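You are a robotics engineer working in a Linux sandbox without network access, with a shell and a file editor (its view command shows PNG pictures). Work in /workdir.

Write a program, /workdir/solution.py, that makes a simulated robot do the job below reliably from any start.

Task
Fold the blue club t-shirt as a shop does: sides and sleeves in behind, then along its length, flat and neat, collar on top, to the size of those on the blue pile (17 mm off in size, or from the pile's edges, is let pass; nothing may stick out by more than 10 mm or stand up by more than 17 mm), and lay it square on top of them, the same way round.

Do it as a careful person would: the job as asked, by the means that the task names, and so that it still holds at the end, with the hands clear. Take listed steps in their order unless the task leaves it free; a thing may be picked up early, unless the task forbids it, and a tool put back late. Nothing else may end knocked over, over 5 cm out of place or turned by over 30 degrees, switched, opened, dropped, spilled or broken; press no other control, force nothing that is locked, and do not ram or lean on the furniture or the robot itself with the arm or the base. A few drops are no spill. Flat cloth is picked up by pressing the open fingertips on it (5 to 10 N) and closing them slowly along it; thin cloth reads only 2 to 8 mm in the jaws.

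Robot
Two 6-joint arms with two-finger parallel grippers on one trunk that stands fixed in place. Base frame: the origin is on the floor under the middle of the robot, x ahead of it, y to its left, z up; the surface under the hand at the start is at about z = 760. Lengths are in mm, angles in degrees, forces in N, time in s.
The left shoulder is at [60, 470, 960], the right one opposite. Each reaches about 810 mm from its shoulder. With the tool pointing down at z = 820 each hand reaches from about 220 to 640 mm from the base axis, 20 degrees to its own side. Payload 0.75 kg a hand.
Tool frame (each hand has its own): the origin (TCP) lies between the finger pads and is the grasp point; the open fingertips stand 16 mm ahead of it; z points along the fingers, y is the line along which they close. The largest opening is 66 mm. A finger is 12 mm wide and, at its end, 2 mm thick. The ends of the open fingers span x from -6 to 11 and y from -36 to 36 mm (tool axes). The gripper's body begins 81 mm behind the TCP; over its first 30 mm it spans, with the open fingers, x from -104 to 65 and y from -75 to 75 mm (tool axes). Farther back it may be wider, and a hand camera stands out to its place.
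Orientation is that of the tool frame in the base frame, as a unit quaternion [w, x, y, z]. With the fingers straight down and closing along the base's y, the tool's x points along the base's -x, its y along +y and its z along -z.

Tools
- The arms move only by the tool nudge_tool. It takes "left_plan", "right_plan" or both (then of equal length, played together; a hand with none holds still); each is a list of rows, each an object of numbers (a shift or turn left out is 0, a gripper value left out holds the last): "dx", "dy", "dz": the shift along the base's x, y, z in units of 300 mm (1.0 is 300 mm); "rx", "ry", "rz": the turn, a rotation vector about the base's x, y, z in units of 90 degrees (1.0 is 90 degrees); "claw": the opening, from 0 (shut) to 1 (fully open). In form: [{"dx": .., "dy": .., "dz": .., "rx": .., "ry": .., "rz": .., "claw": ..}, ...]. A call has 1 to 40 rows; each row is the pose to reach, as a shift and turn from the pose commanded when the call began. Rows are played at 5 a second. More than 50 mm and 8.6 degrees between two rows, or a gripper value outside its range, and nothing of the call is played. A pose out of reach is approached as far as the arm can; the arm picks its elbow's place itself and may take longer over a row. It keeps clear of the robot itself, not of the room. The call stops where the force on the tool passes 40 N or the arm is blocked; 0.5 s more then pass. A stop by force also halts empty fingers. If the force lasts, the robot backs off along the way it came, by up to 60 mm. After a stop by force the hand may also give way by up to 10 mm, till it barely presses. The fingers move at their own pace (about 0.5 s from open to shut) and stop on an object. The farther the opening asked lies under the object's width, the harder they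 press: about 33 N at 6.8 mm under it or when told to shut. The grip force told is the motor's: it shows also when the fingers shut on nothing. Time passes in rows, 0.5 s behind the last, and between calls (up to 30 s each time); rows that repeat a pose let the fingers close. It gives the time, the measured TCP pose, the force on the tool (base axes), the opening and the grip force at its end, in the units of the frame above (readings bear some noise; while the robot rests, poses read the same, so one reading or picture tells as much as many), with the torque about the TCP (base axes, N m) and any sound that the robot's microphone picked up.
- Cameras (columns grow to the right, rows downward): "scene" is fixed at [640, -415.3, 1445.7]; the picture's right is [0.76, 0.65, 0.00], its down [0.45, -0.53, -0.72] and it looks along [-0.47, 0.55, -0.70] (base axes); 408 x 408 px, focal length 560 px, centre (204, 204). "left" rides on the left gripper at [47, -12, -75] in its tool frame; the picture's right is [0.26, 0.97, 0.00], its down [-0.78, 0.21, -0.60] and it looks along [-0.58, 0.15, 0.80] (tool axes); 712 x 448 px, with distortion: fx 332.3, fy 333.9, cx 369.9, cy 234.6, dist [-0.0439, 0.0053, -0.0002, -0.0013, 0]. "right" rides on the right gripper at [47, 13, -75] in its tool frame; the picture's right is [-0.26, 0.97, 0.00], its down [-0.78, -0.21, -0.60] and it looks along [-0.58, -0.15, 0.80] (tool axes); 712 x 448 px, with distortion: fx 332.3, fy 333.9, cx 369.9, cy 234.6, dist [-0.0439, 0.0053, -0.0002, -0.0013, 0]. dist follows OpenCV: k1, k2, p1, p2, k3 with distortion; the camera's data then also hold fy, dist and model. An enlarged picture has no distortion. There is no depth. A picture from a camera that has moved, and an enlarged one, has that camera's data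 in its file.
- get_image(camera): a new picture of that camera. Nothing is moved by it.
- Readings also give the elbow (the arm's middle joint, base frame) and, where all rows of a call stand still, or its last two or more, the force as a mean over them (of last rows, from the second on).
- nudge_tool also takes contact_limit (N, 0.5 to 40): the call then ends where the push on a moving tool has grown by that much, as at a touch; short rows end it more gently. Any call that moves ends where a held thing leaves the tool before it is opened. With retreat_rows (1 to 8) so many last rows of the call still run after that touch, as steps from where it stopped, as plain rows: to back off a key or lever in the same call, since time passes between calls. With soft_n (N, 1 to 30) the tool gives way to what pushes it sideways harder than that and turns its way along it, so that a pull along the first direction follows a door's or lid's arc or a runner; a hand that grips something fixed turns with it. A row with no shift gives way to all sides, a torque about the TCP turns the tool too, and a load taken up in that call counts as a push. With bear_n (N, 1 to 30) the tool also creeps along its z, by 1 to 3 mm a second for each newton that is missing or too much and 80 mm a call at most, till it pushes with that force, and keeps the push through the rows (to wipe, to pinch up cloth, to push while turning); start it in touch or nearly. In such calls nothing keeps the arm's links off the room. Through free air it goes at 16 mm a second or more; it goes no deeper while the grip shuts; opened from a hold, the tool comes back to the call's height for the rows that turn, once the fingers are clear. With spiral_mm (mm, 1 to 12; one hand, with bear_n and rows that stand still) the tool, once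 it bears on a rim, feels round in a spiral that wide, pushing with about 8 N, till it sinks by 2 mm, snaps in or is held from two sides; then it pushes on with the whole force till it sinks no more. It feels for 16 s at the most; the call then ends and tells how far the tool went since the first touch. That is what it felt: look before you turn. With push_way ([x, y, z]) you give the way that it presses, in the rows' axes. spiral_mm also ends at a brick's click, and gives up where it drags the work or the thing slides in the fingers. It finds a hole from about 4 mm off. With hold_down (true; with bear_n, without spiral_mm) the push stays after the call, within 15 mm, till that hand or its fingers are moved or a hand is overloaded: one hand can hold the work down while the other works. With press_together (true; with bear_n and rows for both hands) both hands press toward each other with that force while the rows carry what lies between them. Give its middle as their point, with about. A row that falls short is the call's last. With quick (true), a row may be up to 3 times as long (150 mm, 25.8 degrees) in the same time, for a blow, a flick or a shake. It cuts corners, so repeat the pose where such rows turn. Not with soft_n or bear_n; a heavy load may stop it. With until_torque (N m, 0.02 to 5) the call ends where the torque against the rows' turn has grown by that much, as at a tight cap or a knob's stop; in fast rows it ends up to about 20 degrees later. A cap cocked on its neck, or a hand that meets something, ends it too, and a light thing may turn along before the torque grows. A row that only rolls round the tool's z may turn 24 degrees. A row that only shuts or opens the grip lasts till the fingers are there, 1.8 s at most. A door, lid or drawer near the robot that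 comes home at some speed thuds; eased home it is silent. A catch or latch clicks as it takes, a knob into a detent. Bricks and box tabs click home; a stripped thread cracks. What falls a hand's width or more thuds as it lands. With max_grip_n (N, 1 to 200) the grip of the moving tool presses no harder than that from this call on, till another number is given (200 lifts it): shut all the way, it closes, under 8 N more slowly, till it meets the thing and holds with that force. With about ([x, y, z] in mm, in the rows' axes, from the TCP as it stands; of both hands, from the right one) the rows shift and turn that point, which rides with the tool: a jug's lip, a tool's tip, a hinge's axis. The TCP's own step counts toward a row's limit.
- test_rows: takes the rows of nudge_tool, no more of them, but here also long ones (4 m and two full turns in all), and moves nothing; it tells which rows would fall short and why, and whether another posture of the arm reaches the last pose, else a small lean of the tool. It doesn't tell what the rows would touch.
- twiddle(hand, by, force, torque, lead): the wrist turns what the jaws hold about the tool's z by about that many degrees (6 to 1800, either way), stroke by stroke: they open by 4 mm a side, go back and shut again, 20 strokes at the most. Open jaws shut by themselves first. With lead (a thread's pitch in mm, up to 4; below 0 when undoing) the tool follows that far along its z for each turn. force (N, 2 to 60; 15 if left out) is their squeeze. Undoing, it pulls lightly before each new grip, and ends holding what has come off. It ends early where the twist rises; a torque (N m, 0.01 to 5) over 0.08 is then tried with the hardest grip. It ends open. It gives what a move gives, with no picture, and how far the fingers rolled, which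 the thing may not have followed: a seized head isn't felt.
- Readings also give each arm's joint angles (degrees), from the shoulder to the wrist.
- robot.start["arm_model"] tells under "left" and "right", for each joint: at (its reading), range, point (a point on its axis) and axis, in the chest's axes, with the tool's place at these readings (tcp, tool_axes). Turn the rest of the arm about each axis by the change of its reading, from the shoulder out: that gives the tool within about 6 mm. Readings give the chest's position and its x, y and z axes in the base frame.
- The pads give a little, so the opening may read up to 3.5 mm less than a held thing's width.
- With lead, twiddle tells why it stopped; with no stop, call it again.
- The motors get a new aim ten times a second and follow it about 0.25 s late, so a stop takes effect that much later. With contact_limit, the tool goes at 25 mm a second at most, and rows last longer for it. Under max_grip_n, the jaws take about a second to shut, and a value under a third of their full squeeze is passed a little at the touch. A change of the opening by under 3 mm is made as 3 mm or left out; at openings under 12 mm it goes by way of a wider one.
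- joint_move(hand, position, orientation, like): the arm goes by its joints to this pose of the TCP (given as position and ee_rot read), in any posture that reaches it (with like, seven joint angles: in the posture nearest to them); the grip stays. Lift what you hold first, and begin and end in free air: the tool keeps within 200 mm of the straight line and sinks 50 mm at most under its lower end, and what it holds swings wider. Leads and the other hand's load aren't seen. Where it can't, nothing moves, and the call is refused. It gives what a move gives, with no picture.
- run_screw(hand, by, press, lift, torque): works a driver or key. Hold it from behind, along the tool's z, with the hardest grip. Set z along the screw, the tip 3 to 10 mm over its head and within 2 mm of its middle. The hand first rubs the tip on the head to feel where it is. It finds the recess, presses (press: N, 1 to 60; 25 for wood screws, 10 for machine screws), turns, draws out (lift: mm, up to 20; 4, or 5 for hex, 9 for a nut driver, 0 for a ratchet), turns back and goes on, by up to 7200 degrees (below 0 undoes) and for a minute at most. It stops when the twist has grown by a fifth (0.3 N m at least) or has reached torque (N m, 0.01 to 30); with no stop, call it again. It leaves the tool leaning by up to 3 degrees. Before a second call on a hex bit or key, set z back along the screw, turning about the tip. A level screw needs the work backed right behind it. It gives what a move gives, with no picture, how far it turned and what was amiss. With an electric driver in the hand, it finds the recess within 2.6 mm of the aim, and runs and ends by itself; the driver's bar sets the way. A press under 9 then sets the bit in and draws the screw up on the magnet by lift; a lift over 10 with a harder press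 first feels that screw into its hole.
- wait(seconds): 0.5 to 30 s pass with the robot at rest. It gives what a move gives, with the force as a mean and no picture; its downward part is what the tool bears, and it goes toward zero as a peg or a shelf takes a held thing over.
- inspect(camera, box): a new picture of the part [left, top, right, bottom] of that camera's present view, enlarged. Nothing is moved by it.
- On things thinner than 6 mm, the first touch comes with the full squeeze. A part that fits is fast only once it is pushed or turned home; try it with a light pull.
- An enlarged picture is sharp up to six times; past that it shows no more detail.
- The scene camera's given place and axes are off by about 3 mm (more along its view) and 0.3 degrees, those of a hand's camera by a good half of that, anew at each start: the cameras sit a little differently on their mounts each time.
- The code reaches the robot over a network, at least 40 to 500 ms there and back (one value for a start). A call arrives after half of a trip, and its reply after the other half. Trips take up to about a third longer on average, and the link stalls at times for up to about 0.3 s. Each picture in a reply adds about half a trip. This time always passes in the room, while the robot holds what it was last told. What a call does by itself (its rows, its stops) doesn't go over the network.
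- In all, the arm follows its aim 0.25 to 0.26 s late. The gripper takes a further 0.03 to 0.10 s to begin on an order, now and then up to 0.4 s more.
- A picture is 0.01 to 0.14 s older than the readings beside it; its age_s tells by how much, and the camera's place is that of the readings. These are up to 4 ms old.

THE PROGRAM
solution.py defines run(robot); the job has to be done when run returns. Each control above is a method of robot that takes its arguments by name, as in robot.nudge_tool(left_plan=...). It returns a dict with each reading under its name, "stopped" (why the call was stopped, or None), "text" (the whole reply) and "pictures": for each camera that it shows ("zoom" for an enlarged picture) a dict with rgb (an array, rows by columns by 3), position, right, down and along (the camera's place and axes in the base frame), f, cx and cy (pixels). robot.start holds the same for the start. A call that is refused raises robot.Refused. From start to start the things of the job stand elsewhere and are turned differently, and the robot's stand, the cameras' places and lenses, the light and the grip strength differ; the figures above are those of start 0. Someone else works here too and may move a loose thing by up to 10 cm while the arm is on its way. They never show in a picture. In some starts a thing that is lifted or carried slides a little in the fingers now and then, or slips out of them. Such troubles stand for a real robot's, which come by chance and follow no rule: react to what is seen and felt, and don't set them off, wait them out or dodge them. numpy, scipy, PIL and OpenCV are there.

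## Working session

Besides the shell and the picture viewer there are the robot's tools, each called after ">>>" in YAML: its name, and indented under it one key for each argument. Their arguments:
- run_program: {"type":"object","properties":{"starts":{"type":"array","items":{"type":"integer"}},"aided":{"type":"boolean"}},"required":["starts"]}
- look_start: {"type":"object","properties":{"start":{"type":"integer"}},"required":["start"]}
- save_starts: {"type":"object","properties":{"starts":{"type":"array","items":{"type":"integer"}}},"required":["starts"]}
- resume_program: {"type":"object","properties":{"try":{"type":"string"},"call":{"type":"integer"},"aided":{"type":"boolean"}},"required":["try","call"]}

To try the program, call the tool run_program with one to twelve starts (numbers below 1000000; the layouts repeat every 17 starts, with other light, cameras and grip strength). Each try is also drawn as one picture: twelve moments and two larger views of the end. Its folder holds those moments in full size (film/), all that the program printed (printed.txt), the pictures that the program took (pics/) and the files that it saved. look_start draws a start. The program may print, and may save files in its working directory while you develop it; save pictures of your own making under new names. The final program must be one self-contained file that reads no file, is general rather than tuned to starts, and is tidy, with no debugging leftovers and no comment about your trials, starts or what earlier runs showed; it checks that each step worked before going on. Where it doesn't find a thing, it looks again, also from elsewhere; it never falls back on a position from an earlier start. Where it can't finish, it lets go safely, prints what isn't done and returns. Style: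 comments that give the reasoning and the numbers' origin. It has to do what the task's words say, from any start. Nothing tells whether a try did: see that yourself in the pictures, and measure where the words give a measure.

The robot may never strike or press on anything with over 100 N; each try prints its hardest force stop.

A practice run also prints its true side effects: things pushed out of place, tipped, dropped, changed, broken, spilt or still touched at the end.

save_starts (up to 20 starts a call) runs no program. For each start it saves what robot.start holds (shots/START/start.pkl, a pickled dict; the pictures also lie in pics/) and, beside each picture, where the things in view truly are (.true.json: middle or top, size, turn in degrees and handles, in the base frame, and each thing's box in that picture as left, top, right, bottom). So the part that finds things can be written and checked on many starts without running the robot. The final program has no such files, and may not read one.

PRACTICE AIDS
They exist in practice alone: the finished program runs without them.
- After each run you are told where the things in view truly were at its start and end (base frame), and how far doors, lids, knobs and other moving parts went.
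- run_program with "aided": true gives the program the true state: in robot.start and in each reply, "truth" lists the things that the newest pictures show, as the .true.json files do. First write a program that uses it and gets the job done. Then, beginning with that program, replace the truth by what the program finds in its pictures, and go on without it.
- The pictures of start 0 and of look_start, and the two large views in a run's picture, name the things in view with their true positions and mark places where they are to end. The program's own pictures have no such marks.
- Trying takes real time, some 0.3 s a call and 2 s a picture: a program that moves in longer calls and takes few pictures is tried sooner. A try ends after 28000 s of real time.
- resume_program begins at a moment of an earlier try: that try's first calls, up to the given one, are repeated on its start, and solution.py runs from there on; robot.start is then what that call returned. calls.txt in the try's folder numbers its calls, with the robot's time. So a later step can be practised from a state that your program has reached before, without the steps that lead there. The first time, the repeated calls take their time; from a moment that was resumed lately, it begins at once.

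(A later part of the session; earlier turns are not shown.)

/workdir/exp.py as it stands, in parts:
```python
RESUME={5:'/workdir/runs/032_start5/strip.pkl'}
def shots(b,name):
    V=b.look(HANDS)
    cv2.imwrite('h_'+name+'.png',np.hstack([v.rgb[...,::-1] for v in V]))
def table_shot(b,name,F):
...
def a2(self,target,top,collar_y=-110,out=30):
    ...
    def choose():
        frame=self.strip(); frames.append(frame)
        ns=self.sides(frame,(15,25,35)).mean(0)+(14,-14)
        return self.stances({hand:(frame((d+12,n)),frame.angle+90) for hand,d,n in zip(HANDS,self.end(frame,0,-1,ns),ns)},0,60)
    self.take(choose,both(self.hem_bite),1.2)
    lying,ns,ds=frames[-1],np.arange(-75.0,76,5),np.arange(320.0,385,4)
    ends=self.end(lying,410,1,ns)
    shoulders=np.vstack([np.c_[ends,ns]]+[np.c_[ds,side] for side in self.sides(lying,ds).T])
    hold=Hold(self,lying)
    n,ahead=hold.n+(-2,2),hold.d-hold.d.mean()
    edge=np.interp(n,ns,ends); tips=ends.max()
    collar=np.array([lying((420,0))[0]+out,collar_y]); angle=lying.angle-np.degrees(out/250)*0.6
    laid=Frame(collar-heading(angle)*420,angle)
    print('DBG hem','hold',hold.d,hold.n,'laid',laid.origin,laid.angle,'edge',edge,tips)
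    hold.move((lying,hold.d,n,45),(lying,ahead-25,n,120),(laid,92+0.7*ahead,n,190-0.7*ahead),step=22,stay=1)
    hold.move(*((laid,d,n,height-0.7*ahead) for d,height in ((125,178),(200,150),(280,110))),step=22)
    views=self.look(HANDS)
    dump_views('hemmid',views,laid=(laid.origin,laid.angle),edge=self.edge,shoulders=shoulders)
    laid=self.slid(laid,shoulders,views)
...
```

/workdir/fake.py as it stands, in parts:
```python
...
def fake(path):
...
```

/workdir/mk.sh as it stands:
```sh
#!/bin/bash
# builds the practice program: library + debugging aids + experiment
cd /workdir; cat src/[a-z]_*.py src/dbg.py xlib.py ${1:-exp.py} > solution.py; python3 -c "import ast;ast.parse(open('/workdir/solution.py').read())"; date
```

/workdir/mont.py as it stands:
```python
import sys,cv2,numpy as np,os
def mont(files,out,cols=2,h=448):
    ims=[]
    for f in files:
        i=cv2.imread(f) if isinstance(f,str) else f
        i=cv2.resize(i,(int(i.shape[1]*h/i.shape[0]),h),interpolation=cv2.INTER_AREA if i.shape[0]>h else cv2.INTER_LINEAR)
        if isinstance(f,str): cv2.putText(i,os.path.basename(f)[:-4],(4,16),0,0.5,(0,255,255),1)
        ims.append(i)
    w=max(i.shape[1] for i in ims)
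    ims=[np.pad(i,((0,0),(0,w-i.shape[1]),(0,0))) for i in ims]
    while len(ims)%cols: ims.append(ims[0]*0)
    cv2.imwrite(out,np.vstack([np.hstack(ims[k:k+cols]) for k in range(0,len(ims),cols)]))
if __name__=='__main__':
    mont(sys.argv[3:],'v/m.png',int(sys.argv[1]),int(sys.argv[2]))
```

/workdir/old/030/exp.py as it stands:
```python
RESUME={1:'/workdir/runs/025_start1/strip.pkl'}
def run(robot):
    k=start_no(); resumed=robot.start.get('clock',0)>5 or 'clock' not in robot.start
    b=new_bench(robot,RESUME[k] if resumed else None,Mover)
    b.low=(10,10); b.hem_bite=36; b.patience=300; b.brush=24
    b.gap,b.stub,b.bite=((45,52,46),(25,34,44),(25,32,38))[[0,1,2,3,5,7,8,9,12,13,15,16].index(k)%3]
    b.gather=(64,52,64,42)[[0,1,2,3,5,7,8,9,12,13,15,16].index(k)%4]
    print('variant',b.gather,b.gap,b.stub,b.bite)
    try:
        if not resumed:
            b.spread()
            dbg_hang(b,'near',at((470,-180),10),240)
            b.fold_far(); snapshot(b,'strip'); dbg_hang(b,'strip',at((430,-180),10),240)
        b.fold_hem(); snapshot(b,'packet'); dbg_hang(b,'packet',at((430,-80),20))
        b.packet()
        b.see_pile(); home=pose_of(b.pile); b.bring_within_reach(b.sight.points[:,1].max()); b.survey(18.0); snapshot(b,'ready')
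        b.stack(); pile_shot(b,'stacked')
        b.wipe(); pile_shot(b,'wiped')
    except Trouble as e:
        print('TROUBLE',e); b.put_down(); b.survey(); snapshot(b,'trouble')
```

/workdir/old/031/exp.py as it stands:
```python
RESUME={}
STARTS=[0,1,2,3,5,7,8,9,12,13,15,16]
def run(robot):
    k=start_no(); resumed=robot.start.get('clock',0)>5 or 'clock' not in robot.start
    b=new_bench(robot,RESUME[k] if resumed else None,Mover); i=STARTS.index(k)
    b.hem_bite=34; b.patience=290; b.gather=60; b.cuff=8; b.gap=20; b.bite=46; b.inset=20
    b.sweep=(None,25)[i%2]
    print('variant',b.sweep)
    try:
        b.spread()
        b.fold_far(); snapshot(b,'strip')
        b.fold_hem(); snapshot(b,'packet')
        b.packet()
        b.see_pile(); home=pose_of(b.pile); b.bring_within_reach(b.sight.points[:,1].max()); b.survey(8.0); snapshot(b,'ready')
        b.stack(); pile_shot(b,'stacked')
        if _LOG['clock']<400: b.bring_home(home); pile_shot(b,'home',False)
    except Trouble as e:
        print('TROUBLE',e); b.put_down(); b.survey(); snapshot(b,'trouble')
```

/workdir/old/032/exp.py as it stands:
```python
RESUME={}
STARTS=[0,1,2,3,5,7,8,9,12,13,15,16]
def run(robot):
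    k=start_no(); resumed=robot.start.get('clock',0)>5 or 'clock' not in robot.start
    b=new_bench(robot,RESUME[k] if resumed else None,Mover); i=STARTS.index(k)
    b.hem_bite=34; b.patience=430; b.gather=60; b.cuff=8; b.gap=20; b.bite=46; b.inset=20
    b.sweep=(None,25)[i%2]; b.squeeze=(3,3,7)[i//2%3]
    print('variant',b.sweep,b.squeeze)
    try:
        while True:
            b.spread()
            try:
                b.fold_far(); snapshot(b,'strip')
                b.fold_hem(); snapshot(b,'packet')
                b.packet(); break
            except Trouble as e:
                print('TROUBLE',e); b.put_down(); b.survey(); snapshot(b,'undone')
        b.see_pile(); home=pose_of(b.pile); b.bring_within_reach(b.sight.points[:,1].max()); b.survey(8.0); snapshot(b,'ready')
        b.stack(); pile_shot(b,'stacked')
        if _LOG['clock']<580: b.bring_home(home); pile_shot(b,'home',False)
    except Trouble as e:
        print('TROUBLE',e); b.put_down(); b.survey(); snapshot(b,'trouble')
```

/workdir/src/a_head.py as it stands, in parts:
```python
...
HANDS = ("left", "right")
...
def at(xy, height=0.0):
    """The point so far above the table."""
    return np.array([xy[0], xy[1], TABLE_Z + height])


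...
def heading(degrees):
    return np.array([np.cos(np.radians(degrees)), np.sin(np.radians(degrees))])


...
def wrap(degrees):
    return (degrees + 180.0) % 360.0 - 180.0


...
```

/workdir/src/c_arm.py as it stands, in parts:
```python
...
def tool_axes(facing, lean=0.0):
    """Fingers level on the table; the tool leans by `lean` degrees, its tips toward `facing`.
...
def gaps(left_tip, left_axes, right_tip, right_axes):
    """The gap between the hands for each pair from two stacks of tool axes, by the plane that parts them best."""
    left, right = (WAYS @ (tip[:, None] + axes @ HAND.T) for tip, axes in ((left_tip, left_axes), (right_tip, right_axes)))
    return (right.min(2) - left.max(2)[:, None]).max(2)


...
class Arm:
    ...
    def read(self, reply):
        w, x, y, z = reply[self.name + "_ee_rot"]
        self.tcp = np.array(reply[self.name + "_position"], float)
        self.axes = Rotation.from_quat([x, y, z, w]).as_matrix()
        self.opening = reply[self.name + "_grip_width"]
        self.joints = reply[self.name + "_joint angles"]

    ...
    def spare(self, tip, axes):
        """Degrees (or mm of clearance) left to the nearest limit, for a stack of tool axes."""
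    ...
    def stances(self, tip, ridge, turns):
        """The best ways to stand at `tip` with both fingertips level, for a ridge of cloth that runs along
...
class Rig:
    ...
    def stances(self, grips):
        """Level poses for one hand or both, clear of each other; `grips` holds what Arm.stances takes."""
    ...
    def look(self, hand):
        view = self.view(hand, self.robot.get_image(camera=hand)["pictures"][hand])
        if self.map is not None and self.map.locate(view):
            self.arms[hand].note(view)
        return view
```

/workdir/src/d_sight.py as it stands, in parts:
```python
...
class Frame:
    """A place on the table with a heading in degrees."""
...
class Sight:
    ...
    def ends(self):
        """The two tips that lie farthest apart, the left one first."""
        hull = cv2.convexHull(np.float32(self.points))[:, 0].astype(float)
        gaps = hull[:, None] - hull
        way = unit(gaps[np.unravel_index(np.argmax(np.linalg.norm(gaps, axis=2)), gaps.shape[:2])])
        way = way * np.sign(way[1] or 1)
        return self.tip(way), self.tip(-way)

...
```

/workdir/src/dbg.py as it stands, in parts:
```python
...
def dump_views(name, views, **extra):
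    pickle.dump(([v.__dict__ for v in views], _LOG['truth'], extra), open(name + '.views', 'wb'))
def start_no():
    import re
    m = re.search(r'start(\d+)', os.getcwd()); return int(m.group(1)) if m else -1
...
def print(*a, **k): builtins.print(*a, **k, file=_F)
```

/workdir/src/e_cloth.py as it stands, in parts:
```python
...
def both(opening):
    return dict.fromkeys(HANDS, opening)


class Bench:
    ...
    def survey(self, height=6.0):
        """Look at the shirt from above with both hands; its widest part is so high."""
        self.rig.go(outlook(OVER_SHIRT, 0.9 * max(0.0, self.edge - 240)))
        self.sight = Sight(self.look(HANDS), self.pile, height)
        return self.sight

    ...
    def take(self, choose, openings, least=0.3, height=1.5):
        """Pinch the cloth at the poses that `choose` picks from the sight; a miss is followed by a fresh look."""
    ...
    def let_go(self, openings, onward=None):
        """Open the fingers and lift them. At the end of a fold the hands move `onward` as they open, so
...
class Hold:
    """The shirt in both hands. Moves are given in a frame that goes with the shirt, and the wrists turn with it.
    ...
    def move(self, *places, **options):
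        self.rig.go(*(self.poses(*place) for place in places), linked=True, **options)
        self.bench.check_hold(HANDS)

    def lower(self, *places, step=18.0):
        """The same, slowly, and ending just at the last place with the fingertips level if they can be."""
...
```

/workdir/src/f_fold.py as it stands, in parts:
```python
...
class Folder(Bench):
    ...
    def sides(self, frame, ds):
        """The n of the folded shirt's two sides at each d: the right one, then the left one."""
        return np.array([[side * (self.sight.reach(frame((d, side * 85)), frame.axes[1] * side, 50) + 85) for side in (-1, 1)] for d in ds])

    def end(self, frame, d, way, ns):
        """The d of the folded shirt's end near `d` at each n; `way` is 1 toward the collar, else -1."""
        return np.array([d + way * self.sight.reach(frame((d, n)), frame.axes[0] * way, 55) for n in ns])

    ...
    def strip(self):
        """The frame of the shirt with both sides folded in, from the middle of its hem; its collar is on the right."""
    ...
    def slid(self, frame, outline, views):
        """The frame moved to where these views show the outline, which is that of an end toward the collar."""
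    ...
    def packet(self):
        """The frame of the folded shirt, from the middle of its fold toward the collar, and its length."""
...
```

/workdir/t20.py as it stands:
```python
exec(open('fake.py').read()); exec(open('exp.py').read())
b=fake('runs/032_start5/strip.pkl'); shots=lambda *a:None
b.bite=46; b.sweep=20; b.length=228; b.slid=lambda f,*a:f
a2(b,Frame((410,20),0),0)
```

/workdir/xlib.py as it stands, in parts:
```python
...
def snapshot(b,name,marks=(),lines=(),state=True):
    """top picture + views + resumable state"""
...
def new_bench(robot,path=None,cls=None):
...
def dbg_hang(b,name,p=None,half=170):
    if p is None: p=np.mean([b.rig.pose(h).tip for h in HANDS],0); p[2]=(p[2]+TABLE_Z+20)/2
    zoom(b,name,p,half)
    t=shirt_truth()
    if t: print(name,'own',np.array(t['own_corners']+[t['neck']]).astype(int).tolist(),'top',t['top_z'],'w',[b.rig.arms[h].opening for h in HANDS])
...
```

```bash
cd /workdir && python3 - <<'E'
s=open('exp.py').read()
s=s.replace("self.end(frame,0,-1,ns),ns)},0,60)","self.end(frame,0,-1,ns),ns)},wrap(target.angle+180-frame.angle)+35,90)")
s=s.replace("tips=ends.max()","tips=ends.mean()+9")
open('exp.py','w').write(s)
E
python3 t20.py | cut -c1-220; ./mk.sh
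```

```text
DBG strip [379.1   1.7] 273 widths [163.  178.  182.5 182.5 190.  193.  183. ] hem [-4.  -0.5 -2.   1.   2.5] collar [404.  412.5 414.5 415.  414.5 416.5 420.5 425.  434.  423.5 414.5]
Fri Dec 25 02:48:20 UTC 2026Traceback (most recent call last):
  File "/workdir/t20.py", line 4, in <module>
    a2(b,Frame((410,20),0),0)
    ~~^^^^^^^^^^^^^^^^^^^^^^^
  File "<string>", line 22, in a2
  File "<string>", line 1000, in take
Trouble: the cloth is out of reach
```

>>> resume_program:
  try: "032_start5"
  call: 77
  aided: true

```text
start 5: the program ran to its end; ended at 188 s after 0 calls; force stops 0; side effects: none; picture: runs/035_start5/film.png
truly, at the start (base frame, mm): blue club t-shirt middle [409.0, 146.0, 782.0], its own corners (two of the hem, then the upper outer ends) [[457.0, 174.0, 763.0], [406.0, 140.0, 762.0], [371.0, 204.0, 761.0], [464.0, 36.0, 762.0]], the middle of its top edge [367.0, 107.0, 762.0], 22% lying open; folded club t-shirt middle [492.0, 453.0, 791.0], turned -86.0 degrees; folded club t-shirt middle [504.0, 459.0, 770.0], turned -89.0 degrees
truly, at the end (base frame, mm): blue club t-shirt middle [391.0, -228.0, 768.0], its own corners (two of the hem, then the upper outer ends) [[366.0, -3.0, 767.0], [418.0, -17.0, 777.0], [373.0, -313.0, 787.0], [378.0, -368.0, 768.0]], the middle of its top edge [400.0, -415.0, 762.0], 52% lying open
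```

```bash
cd /workdir && cat > t22.py <<'E'
exec(open('fake.py').read())
b=fake('runs/032_start5/strip.pkl')
L,R=b.rig.arms['left'],b.rig.arms['right']
tl,tr=at((305,-12)),at((449,-8))
for f in (0,-10,-20,-30,-40,10):
  for lean in (0,12,20,28,36):
    ax=tool_axes(f,lean); out=[]
    for fr,lr in ((3,0),(3,-12),(3,8),(180,0),(180,12),(170,0)):
        ar=tool_axes(fr,lr); out.append((int(gaps(tl,ax[None],tr,ar[None])[0,0]),int(R.spare(tr,ar[None])[0])))
    print(f,lean,round(L.spare(tl,ax[None])[0],1),out)
E
python3 t22.py
```

```text
0 0 10.0 [(-27, -7), (-5, -9), (-48, 1), (-68, -2), (-45, -9), (-73, -3)]
0 12 13.8 [(-4, -7), (16, -9), (-25, 1), (-45, -2), (-23, -9), (-50, -3)]
0 20 10.2 [(12, -7), (34, -9), (-8, 1), (-28, -2), (-5, -9), (-33, -3)]
0 28 1.0 [(30, -7), (52, -9), (9, 1), (-10, -2), (12, -9), (-15, -3)]
0 36 -7.6 [(50, -7), (71, -9), (29, 1), (9, -2), (31, -9), (3, -3)]
-10 0 9.9 [(-32, -7), (-10, -9), (-52, 1), (-73, -2), (-50, -9), (-70, -3)]
-10 12 15.1 [(-10, -7), (11, -9), (-30, 1), (-51, -2), (-28, -9), (-48, -3)]
-10 20 10.5 [(6, -7), (28, -9), (-13, 1), (-34, -2), (-11, -9), (-31, -3)]
-10 28 1.5 [(24, -7), (46, -9), (4, 1), (-16, -2), (6, -9), (-12, -3)]
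-10 36 -7.0 [(43, -7), (65, -9), (24, 1), (2, -2), (25, -9), (6, -3)]
-20 0 9.8 [(-34, -7), (-12, -9), (-54, 1), (-75, -2), (-52, -9), (-71, -3)]
-20 12 16.2 [(-13, -7), (8, -9), (-34, 1), (-54, -2), (-31, -9), (-54, -3)]
-20 20 11.6 [(2, -7), (24, -9), (-18, 1), (-38, -2), (-15, -9), (-37, -3)]
-20 28 3.0 [(20, -7), (41, -9), (-1, 1), (-20, -2), (1, -9), (-19, -3)]
-20 36 -5.1 [(38, -7), (59, -9), (17, 1), (-2, -2), (19, -9), (0, -3)]
-30 0 9.8 [(-31, -7), (-10, -9), (-50, 1), (-72, -2), (-51, -9), (-64, -3)]
-30 12 17.2 [(-13, -7), (8, -9), (-32, 1), (-54, -2), (-31, -9), (-56, -3)]
-30 20 13.4 [(1, -7), (22, -9), (-19, 1), (-39, -2), (-17, -9), (-40, -3)]
-30 28 5.4 [(17, -7), (38, -9), (-3, 1), (-23, -2), (-1, -9), (-23, -3)]
-30 36 -2.0 [(34, -7), (55, -9), (12, 1), (-6, -2), (15, -9), (-5, -3)]
-40 0 9.7 [(-22, -7), (-2, -9), (-40, 1), (-64, -2), (-43, -9), (-59, -3)]
-40 12 18.0 [(-9, -7), (12, -9), (-27, 1), (-51, -2), (-29, -9), (-51, -3)]
-40 20 14.7 [(2, -7), (23, -9), (-16, 1), (-38, -2), (-16, -9), (-42, -3)]
-40 28 4.8 [(16, -7), (37, -9), (-4, 1), (-24, -2), (-2, -9), (-26, -3)]
-40 36 -0.9 [(31, -7), (52, -9), (10, 1), (-9, -2), (12, -9), (-9, -3)]
10 0 10.1 [(-30, -7), (-9, -9), (-49, 1), (-73, -2), (-50, -9), (-76, -3)]
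10 12 12.4 [(-8, -7), (12, -9), (-26, 1), (-51, -2), (-28, -9), (-54, -3)]
10 20 10.5 [(8, -7), (30, -9), (-9, 1), (-34, -2), (-11, -9), (-37, -3)]
10 28 1.5 [(27, -7), (48, -9), (8, 1), (-16, -2), (6, -9), (-18, -3)]
10 36 -7.0 [(46, -7), (67, -9), (28, 1), (2, -2), (25, -9), (0, -3)]
```

```bash
cd /workdir && python3 - <<'E'
s=open('exp.py').read()
a=s.index('def a2(')
s=s[:a]+'''def hem(self,collar_y=-110,out=30):
    frames=[]
    def choose():
        frame=self.strip(); frames.append(frame)
        ns=self.sides(frame,(15,25,35)).mean(0)+(14,-14)
        return self.stances({hand:(frame((d+12,n)),frame.angle+90) for hand,d,n in zip(HANDS,self.end(frame,0,-1,ns),ns)})
    self.take(choose,both(self.hem_bite),1.2)
    lying,ns,ds=frames[-1],np.arange(-75.0,76,5),np.arange(320.0,385,4)
    ends=self.end(lying,410,1,ns)
    shoulders=np.vstack([np.c_[ends,ns]]+[np.c_[ds,side] for side in self.sides(lying,ds).T])
    hold=Hold(self,lying)
    n,ahead=hold.n+(-2,2),hold.d-hold.d.mean()
    collar=np.array([lying((420,0))[0]+out,collar_y]); angle=lying.angle-np.degrees(out/250)*0.6
    laid=Frame(collar-heading(angle)*420,angle)
    print('DBG hem','hold',hold.d,hold.n,'laid',laid.origin,laid.angle,'top',ends.mean())
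    hold.move((lying,hold.d,n,45),(lying,ahead-25,n,120),(laid,92+0.7*ahead,n,190-0.7*ahead),step=22,stay=1)
    hold.move(*((laid,d,n,height-0.7*ahead) for d,height in ((125,178),(200,150),(280,110))),step=22)
    views=self.look(HANDS)
    dump_views('hemmid',views,laid=(laid.origin,laid.angle),edge=self.edge,shoulders=shoulders)
    laid=self.slid(laid,shoulders,views)
    land=ends.mean()-self.gap-ahead/2
    hold.lower((laid,land-25,n,60),(laid,land,n,22),step=22)
    self.let_go(both(self.hem_bite),laid.axes[0])
    self.survey(8.0)
def flip(self,target,top):
    packets=[]
    def choose():
        frame,length=self.packet(); packets.append((frame,length))
        ns=np.clip(self.sides(frame,length-np.array([70,60,50])).mean(0)+(21,-21),-68,68)
        ds=[self.end(frame,length-12,1,n+np.array([-6,0,6])).mean()-self.inset for n in ns]
        return self.stances({hand:(frame((d,n)),frame.angle+90) for hand,d,n in zip(HANDS,ds,ns)},wrap(target.angle+180-frame.angle)+35,90)
    self.take(choose,both(self.bite),1.5,-1.0)
    shots(self,'regrip')
    lying,length=packets[-1]; bite=self.bite
    hold=Hold(self,lying)
    n,free=hold.n+(-2,2),hold.d-bite/2+4
    print('DBG flip hold',hold.d,hold.n,'length',length,'free',free)
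    laid=Frame(target((-length/2,0)),target.angle+180)
    middle=Frame((lying.origin+laid.origin)/2,lying.angle+wrap(laid.angle-lying.angle)/2)
    hold.move((lying,hold.d-5,n,45),(lying,0.7*free,n,0.8*free),(lying,0.35*free,n,free+20),(lying,30,n,free+top+25),step=20,stay=1)
    dbg_hang(self,'hang0')
    hold.move((middle,20,n,free+top+25),(laid,0,n,free+top+15),step=22,stay=3)
    dbg_hang(self,'hang')
    hold.lower(*((laid,-free*ahead,n,top+free*up+15) for ahead,up in ((0.05,0.9),(0.4,0.78),(0.72,0.5),(0.92,0.22),(1.0,0.03))))
    dbg_hang(self,'laid',half=150); shots(self,'laid')
    self.let_go(both(bite),target.axes[0])
def run(robot):
    k=start_no()
    b=new_bench(robot,RESUME[k],Mover)
    b.hem_bite=34; b.bite=46; b.inset=20; b.sweep=12; b.squeeze=200; b.gap=26
    try:
        F=Frame((410,20),0)
        hem(b); snapshot(b,'packet'); b.sweep=20; flip(b,F,0); table_shot(b,'stacked',F)
    except Trouble as e:
        print('TROUBLE',e)
'''
open('exp.py','w').write(s)
E
cat > t20.py <<'E'
exec(open('fake.py').read()); exec(open('exp.py').read())
b=fake('runs/032_start5/strip.pkl'); shots=lambda *a:None
b.bite=46; b.sweep=20; b.length=228; b.slid=lambda f,*a:f
hem(b)
E
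python3 t20.py | cut -c1-220; ./mk.sh
```

```text
DBG strip [379.1   1.7] 273 widths [163.  178.  182.5 182.5 190.  193.  183. ] hem [-4.  -0.5 -2.   1.   2.5] collar [404.  412.5 414.5 415.  414.5 416.5 420.5 425.  434.  423.5 414.5]
   #78 t=3.9000000000000004 real=0 n=16  l:[304.8, -11.9, 849.4] w=66.0 F=0 r:[449.4, -8.5, 851.2] w=66.0 F=0 spare {'left': 3.1, 'right': 0.7} gap 14 l f-177 l17 r f2 l8
   #79 t=5.0 real=0 n=2  l:[305.4, -11.9, 802.2] w=34.0 F=0 r:[449.6, -8.3, 803.7] w=34.0 F=0 spare {'left': 13.9, 'right': 0.9} gap 15 l f-177 l15 r f2 l8
   #80 t=6.1 real=0 n=2  l:[305.3, -12.0, 796.3] w=34.0 F=0 r:[449.5, -8.4, 797.7] w=34.0 F=0 spare {'left': 13.8, 'right': 0.9} gap 15 l f-177 l15 r f2 l7
   #81 t=7.199999999999999 real=0 n=2  l:[305.5, -12.2, 776.4] w=34.0 F=0 r:[449.7, -8.2, 777.9] w=34.0 F=0 spare {'left': 12.9, 'right': 0.3} gap 16 l f-177 l15 r f2 l7
   #82 t=8.1 real=0 n=1 {'max_grip_n': 3} l:[305.5, -12.2, 776.4] w=3 F=0 r:[449.7, -8.2, 777.9] w=3 F=0 spare {'left': 12.9, 'right': 0.3} gap 17 l f-177 l15 r f2 l7
DBG pinch {'left': (array([-0. ,  0.2,  1.6]), 3, -177, 16), 'right': (array([-0.1, -0.2,  1.7]), 3, 3, 8)}
DBG hem hold [ 9.8 13.7] [-67.5  69.6] laid [439.3 309.9] 268.6955823151015 top 418.0967741935484
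   #83 t=12.0 real=0 n=16  l:[335.0, 185.9, 964.3] w=3 F=0 r:[480.0, 167.2, 957.1] w=3 F=0 spare {'left': 11.3, 'right': 0.0} gap 14 l f-177 l27 r f20 l62
   #84 t=14.7 real=0 n=10  l:[354.2, 31.7, 884.6] w=3 F=0 r:[502.5, 23.3, 883.9] w=3 F=0 spare {'left': 19.6, 'right': 0.1} gap 14 l f178 l25 r f1 l23
   #85 t=17.2 real=0 n=9  l:[351.0, -87.3, 795.0] w=3 F=0 r:[504.3, -88.8, 798.0] w=3 F=0 spare {'left': 0.5, 'right': 0.4} gap 14 l f178 l27 r f-1 l0
DBG lowered {'left': (array([-0., -0.,  0.]), 3, 179, 28), 'right': (array([-0.,  0.,  0.]), 3, -1, 0)}
   #86 t=18.099999999999998 real=0 n=1  l:[351.0, -87.3, 795.0] w=13.0 F=0 r:[504.3, -88.8, 798.0] w=13.0 F=0 spare {'left': 0.5, 'right': 1.1} gap 66 l f178 l28 r f-1 l0
   #87 t=19.799999999999997 real=0 n=5  l:[349.4, -116.5, 799.1] w=34.0 F=0 r:[503.6, -119.8, 803.0] w=34.0 F=0 spare {'left': 0.4, 'right': 1.8} gap 67 l f178 l33 r f-1 l0
   #88 t=21.099999999999998 real=0 n=3  l:[349.2, -116.1, 888.9] w=34.0 F=0 r:[503.6, -119.8, 893.0] w=34.0 F=0 spare {'left': 0.2, 'right': 2.3} gap 68 l f178 l34 r f-1 l0
   #89 t=25.2 real=0 n=17  l:[328.6, 193.2, 1196.1] w=66.0 F=0 r:[351.2, -439.4, 1210.1] w=66.0 F=0 spare {'left': 0.9, 'right': 2.9} gap 47 l f-59 l2 r f104 l12
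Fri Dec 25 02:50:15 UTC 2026
```

```bash
cd /workdir && sed -i 's/def hem(self,collar_y=-110/def hem(self,collar_y=-140/' exp.py && ./mk.sh
```

```text
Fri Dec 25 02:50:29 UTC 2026
```

>>> resume_program:
  try: "032_start5"
  call: 77
  aided: true

```text
start 5: the program ran to its end; ended at 274 s after 50 calls; force stops 0; side effects: none; picture: runs/036_start5/film.png
truly, at the start (base frame, mm): blue club t-shirt middle [409.0, 146.0, 782.0], its own corners (two of the hem, then the upper outer ends) [[457.0, 174.0, 763.0], [406.0, 140.0, 762.0], [371.0, 204.0, 761.0], [464.0, 36.0, 762.0]], the middle of its top edge [367.0, 107.0, 762.0], 22% lying open; folded club t-shirt middle [492.0, 453.0, 791.0], turned -86.0 degrees; folded club t-shirt middle [504.0, 459.0, 770.0], turned -89.0 degrees
truly, at the end (base frame, mm): blue club t-shirt middle [391.0, 42.0, 779.0], its own corners (two of the hem, then the upper outer ends) [[500.0, 28.0, 778.0], [463.0, -25.0, 777.0], [373.0, 53.0, 771.0], [409.0, 59.0, 796.0]], the middle of its top edge [424.0, 30.0, 791.0], 28% lying open
```

```bash
cd /workdir; d=$(ls -d runs/0*_start5 | tail -1); echo $d; cut -c1-300 $d/log.txt; python3 mont.py 3 448 $d/packet.png $d/z_hang0.png $d/z_hang.png $d/z_laid.png $d/stacked.png $d/stacked_side.png
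```

```text
runs/036_start5
DBG strip [379.1   1.7] 273 widths [163.  178.  182.5 182.5 190.  193.  183. ] hem [-4.  -0.5 -2.   1.   2.5] collar [404.  412.5 414.5 415.  414.5 416.5 420.5 425.  434.  423.5 414.5]
   #78 t=194.0 real=2 n=17  l:[305.3, -9.8, 851.8] w=65.9 F=[-4.7, 11.8, 0.0] r:[447.0, -5.1, 846.3] w=65.9 F=[-10.0, -14.0, 0.6] 
   #81 t=197.4 real=2 n=2  l:[307.2, -5.7, 801.4] w=45.1 F=[0.9, -3.7, 2.8] r:[449.8, -6.1, 799.0] w=45.1 F=[-10.0, -13.3, 1.1] 
   #82 t=198.6 real=3 n=2  l:[309.9, -14.1, 796.5] w=33.2 F=[-3.3, 6.1, 1.4] r:[447.4, -1.6, 798.8] w=32.9 F=[-11.0, -16.5, 1.2] 
   #83 t=199.6 real=2 n=2  l:[309.8, -12.5, 779.9] w=32.9 F=[-5.1, 13.0, 5.6] r:[447.2, -2.6, 781.2] w=32.9 F=[-9.2, -13.4, 3.0] 
   #84 t=200.6 real=4 n=1 {'max_grip_n': 200} l:[310.8, -13.7, 779.4] w=2.4 F=[-3.3, 8.0, 4.9] r:[448.7, -3.5, 781.3] w=2.2 F=[-11.6, -14.9, 4.0] 
DBG pinch {'left': (array([ 2.4, -1.3,  5.3]), 2.4, -177, 16), 'right': (array([-0.7, -1.6,  4.2]), 2.2, 3, 8)}
DBG hem hold [11.5 15.1] [-65.2  68.9] laid [439.3 279.9] 268.6955823151015 top 418.0967741935484
   #85 t=204.4 real=14 n=15  l:[353.0, 170.7, 971.3] w=2.4 F=[4.2, -9.0, 0.5] r:[480.0, 163.8, 948.7] w=2.2 F=[-4.7, -7.2, 1.0] 
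   #86 t=207.5 real=11 n=12  l:[359.5, 1.9, 885.9] w=2.4 F=[-6.5, 11.4, -0.1] r:[503.2, -0.7, 880.8] w=2.2 F=[-9.6, -10.5, -1.2] 
DBG slid [ 19.5 -36. ] 2.9095423
   #89 t=212.0 real=19 n=11  l:[317.7, -120.0, 797.0] w=2.4 F=[-3.5, 15.1, 2.7] r:[466.5, -131.3, 796.8] w=2.2 F=[9.1, 9.9, -3.6] left hand out of reach, approached as far as the arm can: row 11 (row 11: the arm would meet the robot's body; short by 5.0 mm and 3.0 degrees) [74.6, 65.8, 0.0, 35.7, -3
   #90 t=213.0 real=6 n=2  l:[319.5, -122.3, 794.6] w=2.4 F=[-4.3, 20.0, 2.8] r:[464.7, -128.7, 796.7] w=2.2 F=[-2.3, -3.2, -1.8] 
DBG lowered {'left': (array([ 1.2,  3.7, -0.2]), 2.4, 164, 32), 'right': (array([-4.5, -1.6, -0.8]), 2.2, -1, 0)}
   #91 t=218.6 real=27 n=1  l:[319.5, -123.8, 795.0] w=13.5 F=[-1.5, 6.1, 2.6] r:[465.6, -128.1, 797.7] w=13.2 F=[-0.3, -0.9, -1.4] 
   #92 t=219.8 real=7 n=4  l:[322.5, -134.2, 798.6] w=34.3 F=[3.5, -5.6, -0.4] r:[465.4, -144.3, 804.3] w=33.5 F=[10.8, 9.1, -4.5] left hand out of reach, approached as far as the arm can: row 3 (row 3: the arm would meet the robot's body; short by 9.0 mm and 1.0 degrees) [74.7, 65.7, 0.0, 36.9, -32
   #93 t=220.6 real=4 n=1  l:[322.4, -134.2, 798.6] w=34.3 F=[4.1, -5.1, 0.9] r:[466.4, -150.3, 806.4] w=33.5 F=[9.5, 9.3, -3.5] left hand out of reach, approached as far as the arm can: row 1 (row 1: the arm would meet the robot's body; short by 18.0 mm and 3.0 degrees) [74.7, 65.7, 0.0, 36.9, -32.
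   #94 t=221.8 real=6 n=3  l:[318.3, -142.6, 889.0] w=34.3 F=[4.1, -15.5, -2.5] r:[467.5, -152.7, 893.9] w=33.5 F=[-0.3, 0.4, -5.1] 
   #95 t=226.1 real=3 n=18  l:[330.5, 178.2, 1209.8] w=65.9 F=[-0.8, 1.8, -6.7] r:[359.0, -441.6, 1224.3] w=64.3 F=[-1.4, 0.1, -5.9] left hand out of reach, approached as far as the arm can: row 18 (row 18: joint 5 at its end (1 is at the shoulder); short by 8.0 mm and 2.0 degrees) [50.5, 19.0, 0.0,
packet truth [[377.0, -155.0, 765.0], [435.0, -146.0, 766.0], [377.0, -46.0, 779.0], [374.0, -96.0, 769.0], [385.0, -156.0, 762.0]] top 804.0 open 0.27
state packet after call 97
DBG packet [397.8 -60.3] -100 width [197.5 190.  194.5 191.5 190.  185.5] fold [ -98.5 -103.5 -106.  -106.5 -115. ] collar [101.  109.5 106.5 103.  101.5  99.5  97.5  99.  100.5 101.5 106.  110.   96. ]
   #98 t=233.3 real=3 n=17  l:[305.4, -114.1, 838.4] w=65.9 F=[-4.0, 19.1, 0.8] r:[453.0, -141.8, 849.3] w=64.3 F=[-8.9, -8.9, 0.4] 
   #101 t=235.7 real=2 n=2  l:[309.2, -115.0, 791.3] w=45.9 F=[-5.0, 18.4, 2.2] r:[457.4, -139.9, 804.1] w=46.2 F=[-1.0, -1.2, 3.0] 
   #102 t=236.7 real=5 n=2  l:[315.4, -122.0, 793.6] w=45.9 F=[-5.9, 19.6, 2.5] r:[455.8, -141.6, 791.9] w=46.2 F=[-6.5, -5.3, 1.4] 
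   #103 t=237.7 real=6 n=2  l:[316.2, -123.5, 783.8] w=46.2 F=[-5.2, 18.2, 8.5] r:[458.3, -139.6, 782.2] w=45.6 F=[-9.7, -8.4, 12.9] 
   #104 t=238.9 real=10 n=1 {'max_grip_n': 200} l:[316.0, -125.1, 782.5] w=2.4 F=[-3.1, 14.7, 5.7] r:[458.2, -135.7, 781.6] w=3.5 F=[-6.4, -4.0, 10.2] 
DBG pinch {'left': (array([ 2.7, -4.2,  7.6]), 2.4, -15, 28), 'right': (array([1.9, 4. , 6.2]), 3.5, -10, 0)}
DBG flip hold [182.8 173.5] [-67.7  69.1] length 214.96153846153845 free [163.8 154.5]
   #107 t=243.5 real=25 n=15  l:[337.1, 24.6, 963.5] w=2.4 F=[3.8, -12.2, -0.4] r:[478.3, 1.5, 941.7] w=3.2 F=[15.3, 18.0, 2.6] 
hang0 own [[381, -24, 934], [462, -4, 923], [386, 29, 841], [386, 9, 895], [405, -9, 930]] top 982.0 w [2.4, 3.2]
   #110 t=247.4 real=18 n=15  l:[301.4, 96.2, 949.9] w=2.2 F=[-7.2, 6.9, -1.8] r:[305.2, -51.2, 941.8] w=3.0 F=[6.4, 12.9, 0.0] 
hang own [[253, 57, 914], [291, -38, 925], [352, 46, 810], [285, 68, 868], [278, 34, 894]] top 974.0 w [2.2, 3.0]
   #113 t=251.7 real=22 n=17  l:[460.8, 93.9, 789.6] w=2.4 F=[-10.1, 8.8, 3.0] r:[453.5, -59.7, 785.2] w=3.0 F=[9.7, 9.3, -2.8] 
   #114 t=252.7 real=6 n=2  l:[464.5, 92.5, 789.5] w=2.4 F=[-7.4, 5.9, 3.0] r:[453.2, -50.1, 791.3] w=3.0 F=[-1.8, -2.7, -3.9] 
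DBG lowered {'left': (array([-1.2, -0.4, -1.1]), 2.4, -94, 12), 'right': (array([-2.4,  2.7, -0.7]), 3.0, -90, 16)}
laid own [[428, 41, 794], [450, -31, 785], [376, 53, 768], [423, 62, 794], [433, 34, 788]] top 838.0 w [2.4, 3.0]
   #119 t=259.4 real=27 n=1  l:[466.0, 92.8, 790.1] w=13.2 F=[-8.5, 7.2, 1.8] r:[454.3, -48.7, 793.4] w=13.2 F=[1.6, 1.4, -3.0] 
   #120 t=261.0 real=8 n=5  l:[502.7, 94.6, 793.3] w=45.9 F=[-14.7, 9.4, 0.4] r:[490.4, -48.1, 797.9] w=45.9 F=[-12.7, -10.9, 1.2] 
   #121 t=262.2 real=5 n=3  l:[501.4, 95.3, 877.3] w=45.9 F=[0.0, 0.7, -4.4] r:[494.8, -53.6, 878.5] w=45.9 F=[0.5, 0.0, -4.0] 
   #122 t=265.7 real=3 n=14  r:[385.7, -294.8, 1182.0] w=64.8 F=[-0.8, -0.4, -4.8] 
   #123 t=268.3 real=1 n=10  l:[317.8, 34.7, 1061.9] w=64.0 F=[-7.4, 14.8, -6.4] 
   #125 t=272.1 real=2 n=11  l:[401.3, 300.5, 849.2] w=64.0 F=[-6.2, -0.1, 2.1] 
   #127 t=274.2 real=1 n=3  l:[406.2, 303.7, 950.9] w=64.0 F=[-1.8, -0.6, -4.8] 
stacked corners [[-122.0, -34.0], [95.0, -85.0], [116.0, 65.0], [-25.0, 137.0]] own [[90.0, 8.0], [53.0, -45.0], [-37.0, 33.0], [-1.0, 39.0]] neck [14. 10.] top 824.0
```

View /workdir/v/m.png

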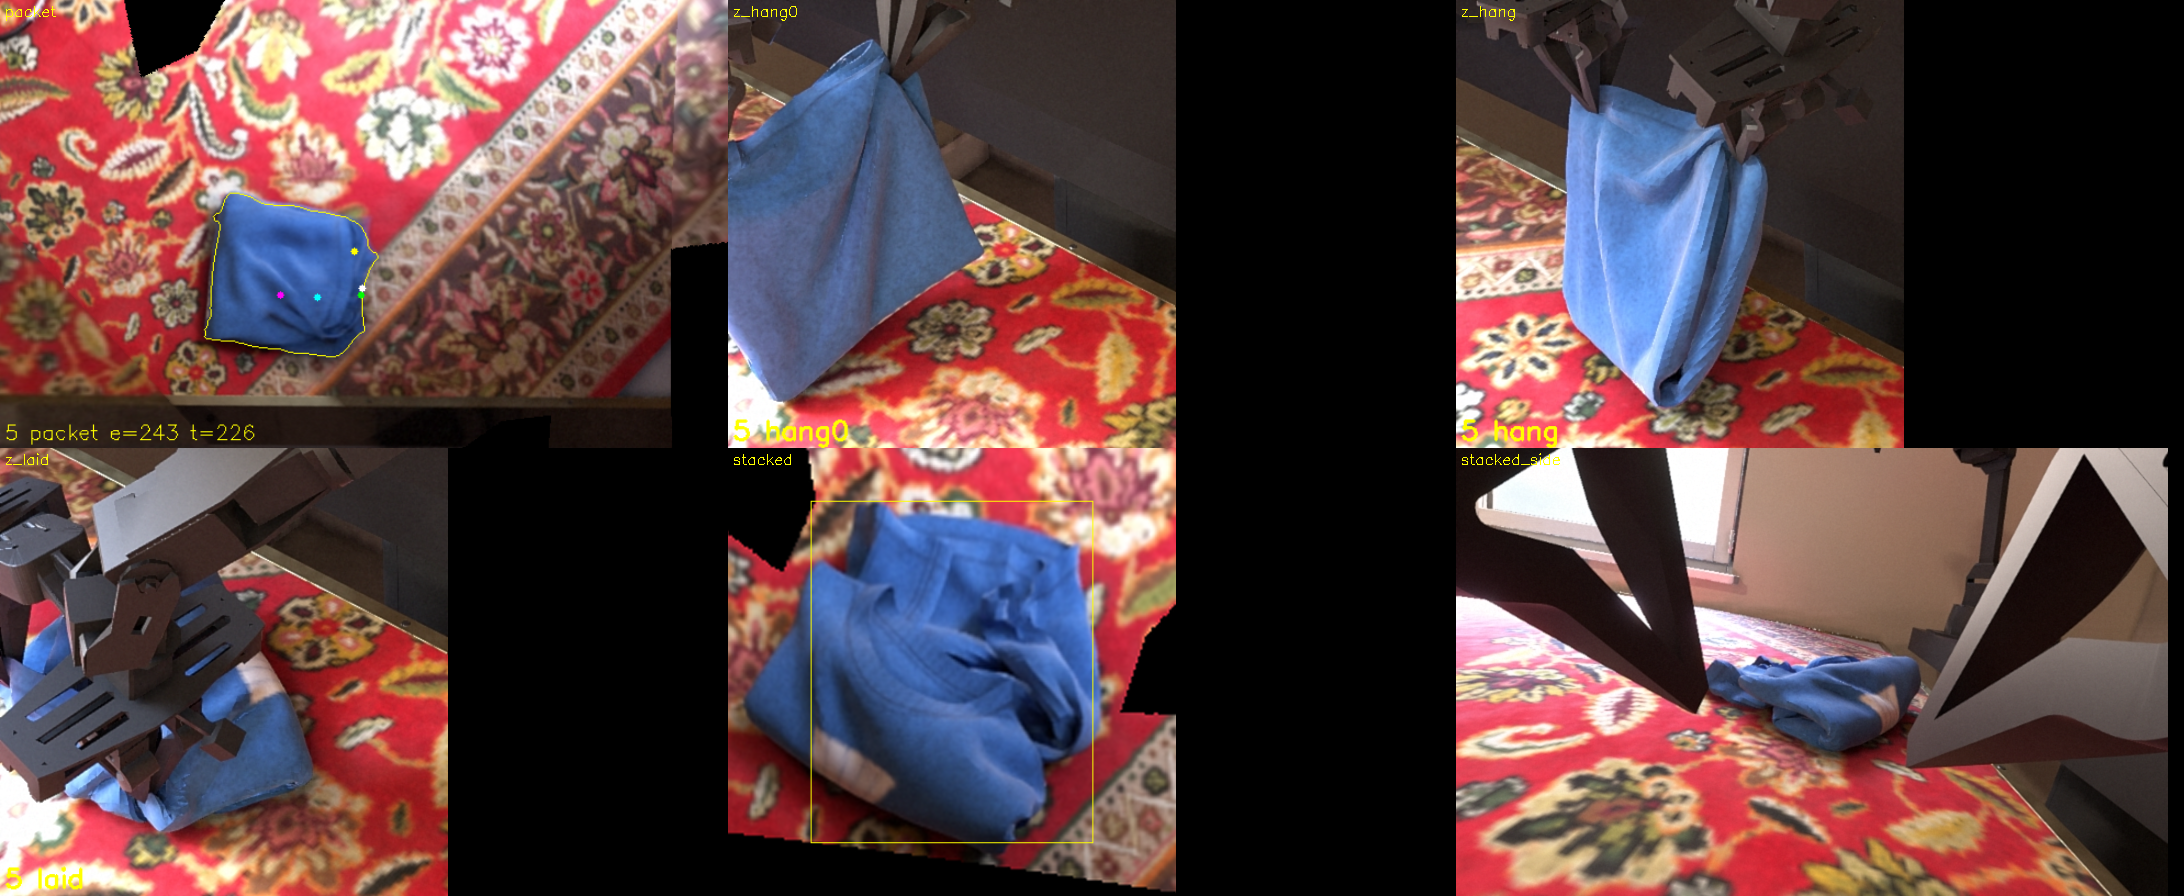

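```bash
cd /workdir && cp exp.py old/exp_036.py && python3 - <<'E'
s=open('exp.py').read()
a=s.index('def flip(')
s=s[:a]+'''def lay_b(b,target,top):
    packets=[]
    def choose():
        frame,length=b.packet(); packets.append((frame,length))
        ns=b.sides(frame,length-np.array([65,55,45])).mean(0)+(13,-13)
        ds=[b.end(frame,length-20,1,n+np.array([-4,0,4])).mean()-b.inset for n in ns]
        print('DBG spots',ns,ds)
        return b.stances({hand:(frame((d,n)),frame.angle+90) for hand,d,n in zip(HANDS,ds,ns)},wrap(target.angle+180-frame.angle)+35,90)
    b.take(choose,both(b.bite),1.0,-1.0)
    lying,length=packets[-1]; hold=Hold(b,lying); L=226
    n=hold.n+(-2,2); S=424-(length-hold.d)-b.bite/2+4; last=S-(424-L); hem=424-L-13
    print('DBG hold',hold.d,hold.n,length,S)
    laid=Frame(target((-L/2,0)),target.angle+180)
    middle=Frame((lying((40,0))+laid((-hem+25,0)))/2,lying.angle+wrap(laid.angle-lying.angle)/2)
    hold.move((lying,hold.d-5,n,45),(lying,hold.d*0.7,n,150),(lying,90,n,260),(lying,50,n,S+top+20),step=20,stay=3)
    dbg_hang(b,'hang0',half=260)
    hold.move((middle,0,n,S+top+20),(laid,-hem+5,n,S+top+15),step=20,stay=4)
    dbg_hang(b,'hang1',half=260); shots(b,'hang1')
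    hold.move(*((laid,-hem+5+s,n,S+top+dz-s) for s,dz in ((30,8),(100,10),(200,14))),step=18)
    dbg_hang(b,'half',half=220); shots(b,'half')
    hold.lower(*((laid,-last*ahead,n,top+last*up+15) for ahead,up in ((0.05,0.9),(0.4,0.78),(0.72,0.5),(0.92,0.22),(1.0,0.03))))
    b.let_go(both(b.bite),target.axes[0])
def run(robot):
    k=start_no()
    b=new_bench(robot,RESUME[k],Mover)
    b.hem_bite=34; b.bite=46; b.inset=19; b.sweep=None; b.squeeze=200; b.gap=80
    try:
        F=Frame((410,20),0)
        hem(b); snapshot(b,'packet'); b.sweep=20; lay_b(b,F,0); table_shot(b,'stacked',F)
    except Trouble as e:
        print('TROUBLE',e)
'''
open('exp.py','w').write(s)
E
./mk.sh
```

```text
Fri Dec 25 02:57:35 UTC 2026
```

>>> resume_program:
  try: "032_start5"
  call: 77
  aided: true

```text
start 5: the program ran to its end; ended at 281 s after 49 calls; force stops 0; side effects: none; picture: runs/037_start5/film.png
truly, at the start (base frame, mm): blue club t-shirt middle [409.0, 146.0, 782.0], its own corners (two of the hem, then the upper outer ends) [[457.0, 174.0, 763.0], [406.0, 140.0, 762.0], [371.0, 204.0, 761.0], [464.0, 36.0, 762.0]], the middle of its top edge [367.0, 107.0, 762.0], 22% lying open; folded club t-shirt middle [492.0, 453.0, 791.0], turned -86.0 degrees; folded club t-shirt middle [504.0, 459.0, 770.0], turned -89.0 degrees
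truly, at the end (base frame, mm): blue club t-shirt middle [415.0, 25.0, 776.0], its own corners (two of the hem, then the upper outer ends) [[482.0, 51.0, 763.0], [516.0, 25.0, 774.0], [384.0, -90.0, 765.0], [400.0, 117.0, 764.0]], the middle of its top edge [455.0, 14.0, 810.0], 24% lying open
```

```bash
cd /workdir; d=$(ls -d runs/0*_start5 | tail -1); echo $d; awk '/^packet/{f=1} f' $d/log.txt | cut -c1-270; python3 mont.py 3 448 $d/packet.png $d/z_hang0.png $d/z_hang1.png $d/z_half.png $d/stacked.png $d/stacked_side.png
```

```text
runs/037_start5
packet truth [[372.0, -102.0, 784.0], [435.0, -88.0, 771.0], [377.0, -43.0, 779.0], [375.0, -95.0, 770.0], [386.0, -154.0, 762.0]] top 808.0 open 0.3
state packet after call 95
DBG packet [399.9 -30.6] -98 width [195.  187.5 187.  188.5 190.  188.5] fold [-111.  -113.5 -111.5 -114.  -106. ] collar [128.5 135.  130.5 128.5 126.5 127.  126.5 127.  129.  132.  135.5 137.5 125. ]
DBG spots [-81.   79.5] [np.float64(205.96153846153845), np.float64(203.7948717948718)]
   #96 t=227.7 real=3 n=17  l:[301.4, -106.3, 846.9] w=65.6 F=[-4.9, 19.1, -0.6] r:[466.2, -131.6, 848.4] w=65.6 F=[-9.2, -9.0, 0.2] 
   #99 t=230.9 real=4 n=2  l:[302.7, -108.4, 797.9] w=45.6 F=[-5.1, 17.8, 3.0] r:[470.5, -130.0, 802.9] w=45.6 F=[-1.4, -0.3, 2.8] 
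   #100 t=231.9 real=4 n=2  l:[305.6, -112.6, 794.1] w=45.6 F=[-6.1, 19.9, 1.8] r:[468.8, -131.5, 791.5] w=45.6 F=[-9.6, -7.8, 2.6] 
   #101 t=232.9 real=5 n=2  l:[306.5, -113.4, 781.7] w=45.6 F=[-6.7, 18.4, 7.7] r:[472.9, -128.4, 779.2] w=45.1 F=[-10.8, -9.7, 7.8] 
   #102 t=238.5 real=26 n=1 {'max_grip_n': 200} l:[308.3, -115.1, 781.1] w=3.5 F=[-1.8, 4.5, 5.2] r:[473.5, -124.2, 779.2] w=7.0 F=[-4.8, -3.6, 5.6] 
DBG pinch {'left': (array([ 3.9, -3.7,  5.7]), 3.5, -13, 24), 'right': (array([2.6, 4.2, 3.8]), 7.0, -8, 0)}
DBG hold [209.1 199.3] [-76.7  81.5] 248.96153846153845 [365.2 355.3]
   #103 t=244.5 real=25 n=26  l:[329.5, 37.7, 1161.2] w=3.5 F=[1.4, -1.9, -3.5] r:[486.7, 20.4, 1141.0] w=6.5 F=[-0.9, -1.5, -4.8] 
hang0 own [[396, 86, 773], [474, 90, 767], [480, 94, 1036], [312, 79, 1044], [416, 13, 1139]] top 1171.0 w [3.5, 6.5]
   #106 t=248.8 real=17 n=17  l:[478.3, 96.9, 1151.9] w=3.5 F=[2.9, -3.7, 5.2] r:[478.7, -63.1, 1141.4] w=4.3 F=[1.9, 1.9, -3.1] 
hang1 own [[484, 50, 762], [512, 36, 768], [506, -88, 1041], [526, 124, 1041], [459, 12, 1124]] top 1162.0 w [3.5, 4.3]
   #111 t=254.5 real=26 n=17  l:[279.4, 101.5, 956.7] w=3.5 F=[7.3, -7.5, -0.2] r:[280.7, -63.3, 944.1] w=4.3 F=[5.9, 11.7, 0.0] 
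half own [[482, 51, 767], [516, 28, 776], [315, -91, 837], [336, 129, 852], [256, 11, 934]] top 968.0 w [3.5, 4.3]
   #116 t=260.0 real=27 n=16  l:[462.1, 100.0, 794.1] w=3.5 F=[-9.4, 8.5, 2.5] r:[452.2, -69.0, 789.2] w=4.3 F=[3.2, 4.0, 3.2] 
   #117 t=261.0 real=8 n=2  l:[463.4, 101.5, 791.9] w=3.5 F=[-8.5, 8.3, 4.3] r:[453.1, -63.0, 791.7] w=4.3 F=[-9.9, -11.4, 2.6] 
DBG lowered {'left': (array([-0.1,  0. ,  0.5]), 3.5, -95, 8), 'right': (array([-1.3,  0.1, -2.2]), 4.3, -90, 8)}
   #118 t=266.6 real=34 n=1  l:[463.6, 102.2, 789.8] w=13.5 F=[-7.9, 6.2, 2.2] r:[453.3, -62.3, 791.8] w=13.5 F=[-3.4, -4.3, 2.6] 
   #119 t=268.2 real=8 n=5  l:[498.5, 102.2, 791.8] w=46.4 F=[-13.5, 9.7, 1.7] r:[489.6, -62.2, 792.6] w=46.2 F=[-13.6, -13.0, 1.7] 
   #120 t=269.4 real=5 n=3  l:[496.9, 100.8, 878.9] w=46.4 F=[-0.2, 0.0, -4.8] r:[493.2, -66.2, 874.5] w=46.2 F=[-1.4, -0.4, -4.4] 
   #121 t=272.9 real=4 n=14  r:[385.8, -295.2, 1181.8] w=64.3 F=[-0.9, 0.2, -5.3] 
   #122 t=275.5 real=2 n=10  l:[318.9, 34.5, 1063.5] w=64.5 F=[-8.4, 15.5, -7.9] 
   #124 t=279.3 real=2 n=11  l:[401.6, 299.2, 850.0] w=64.5 F=[-7.5, 0.2, 1.5] 
   #126 t=281.3 real=1 n=3  l:[406.4, 301.7, 955.9] w=64.5 F=[-1.1, -1.2, -5.4] 
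stacked corners [[-78.0, -85.0], [78.0, -88.0], [108.0, 86.0], [-68.0, 102.0]] own [[72.0, 31.0], [106.0, 5.0], [-26.0, -110.0], [-10.0, 97.0]] neck [45. -6.] top 823.0
```

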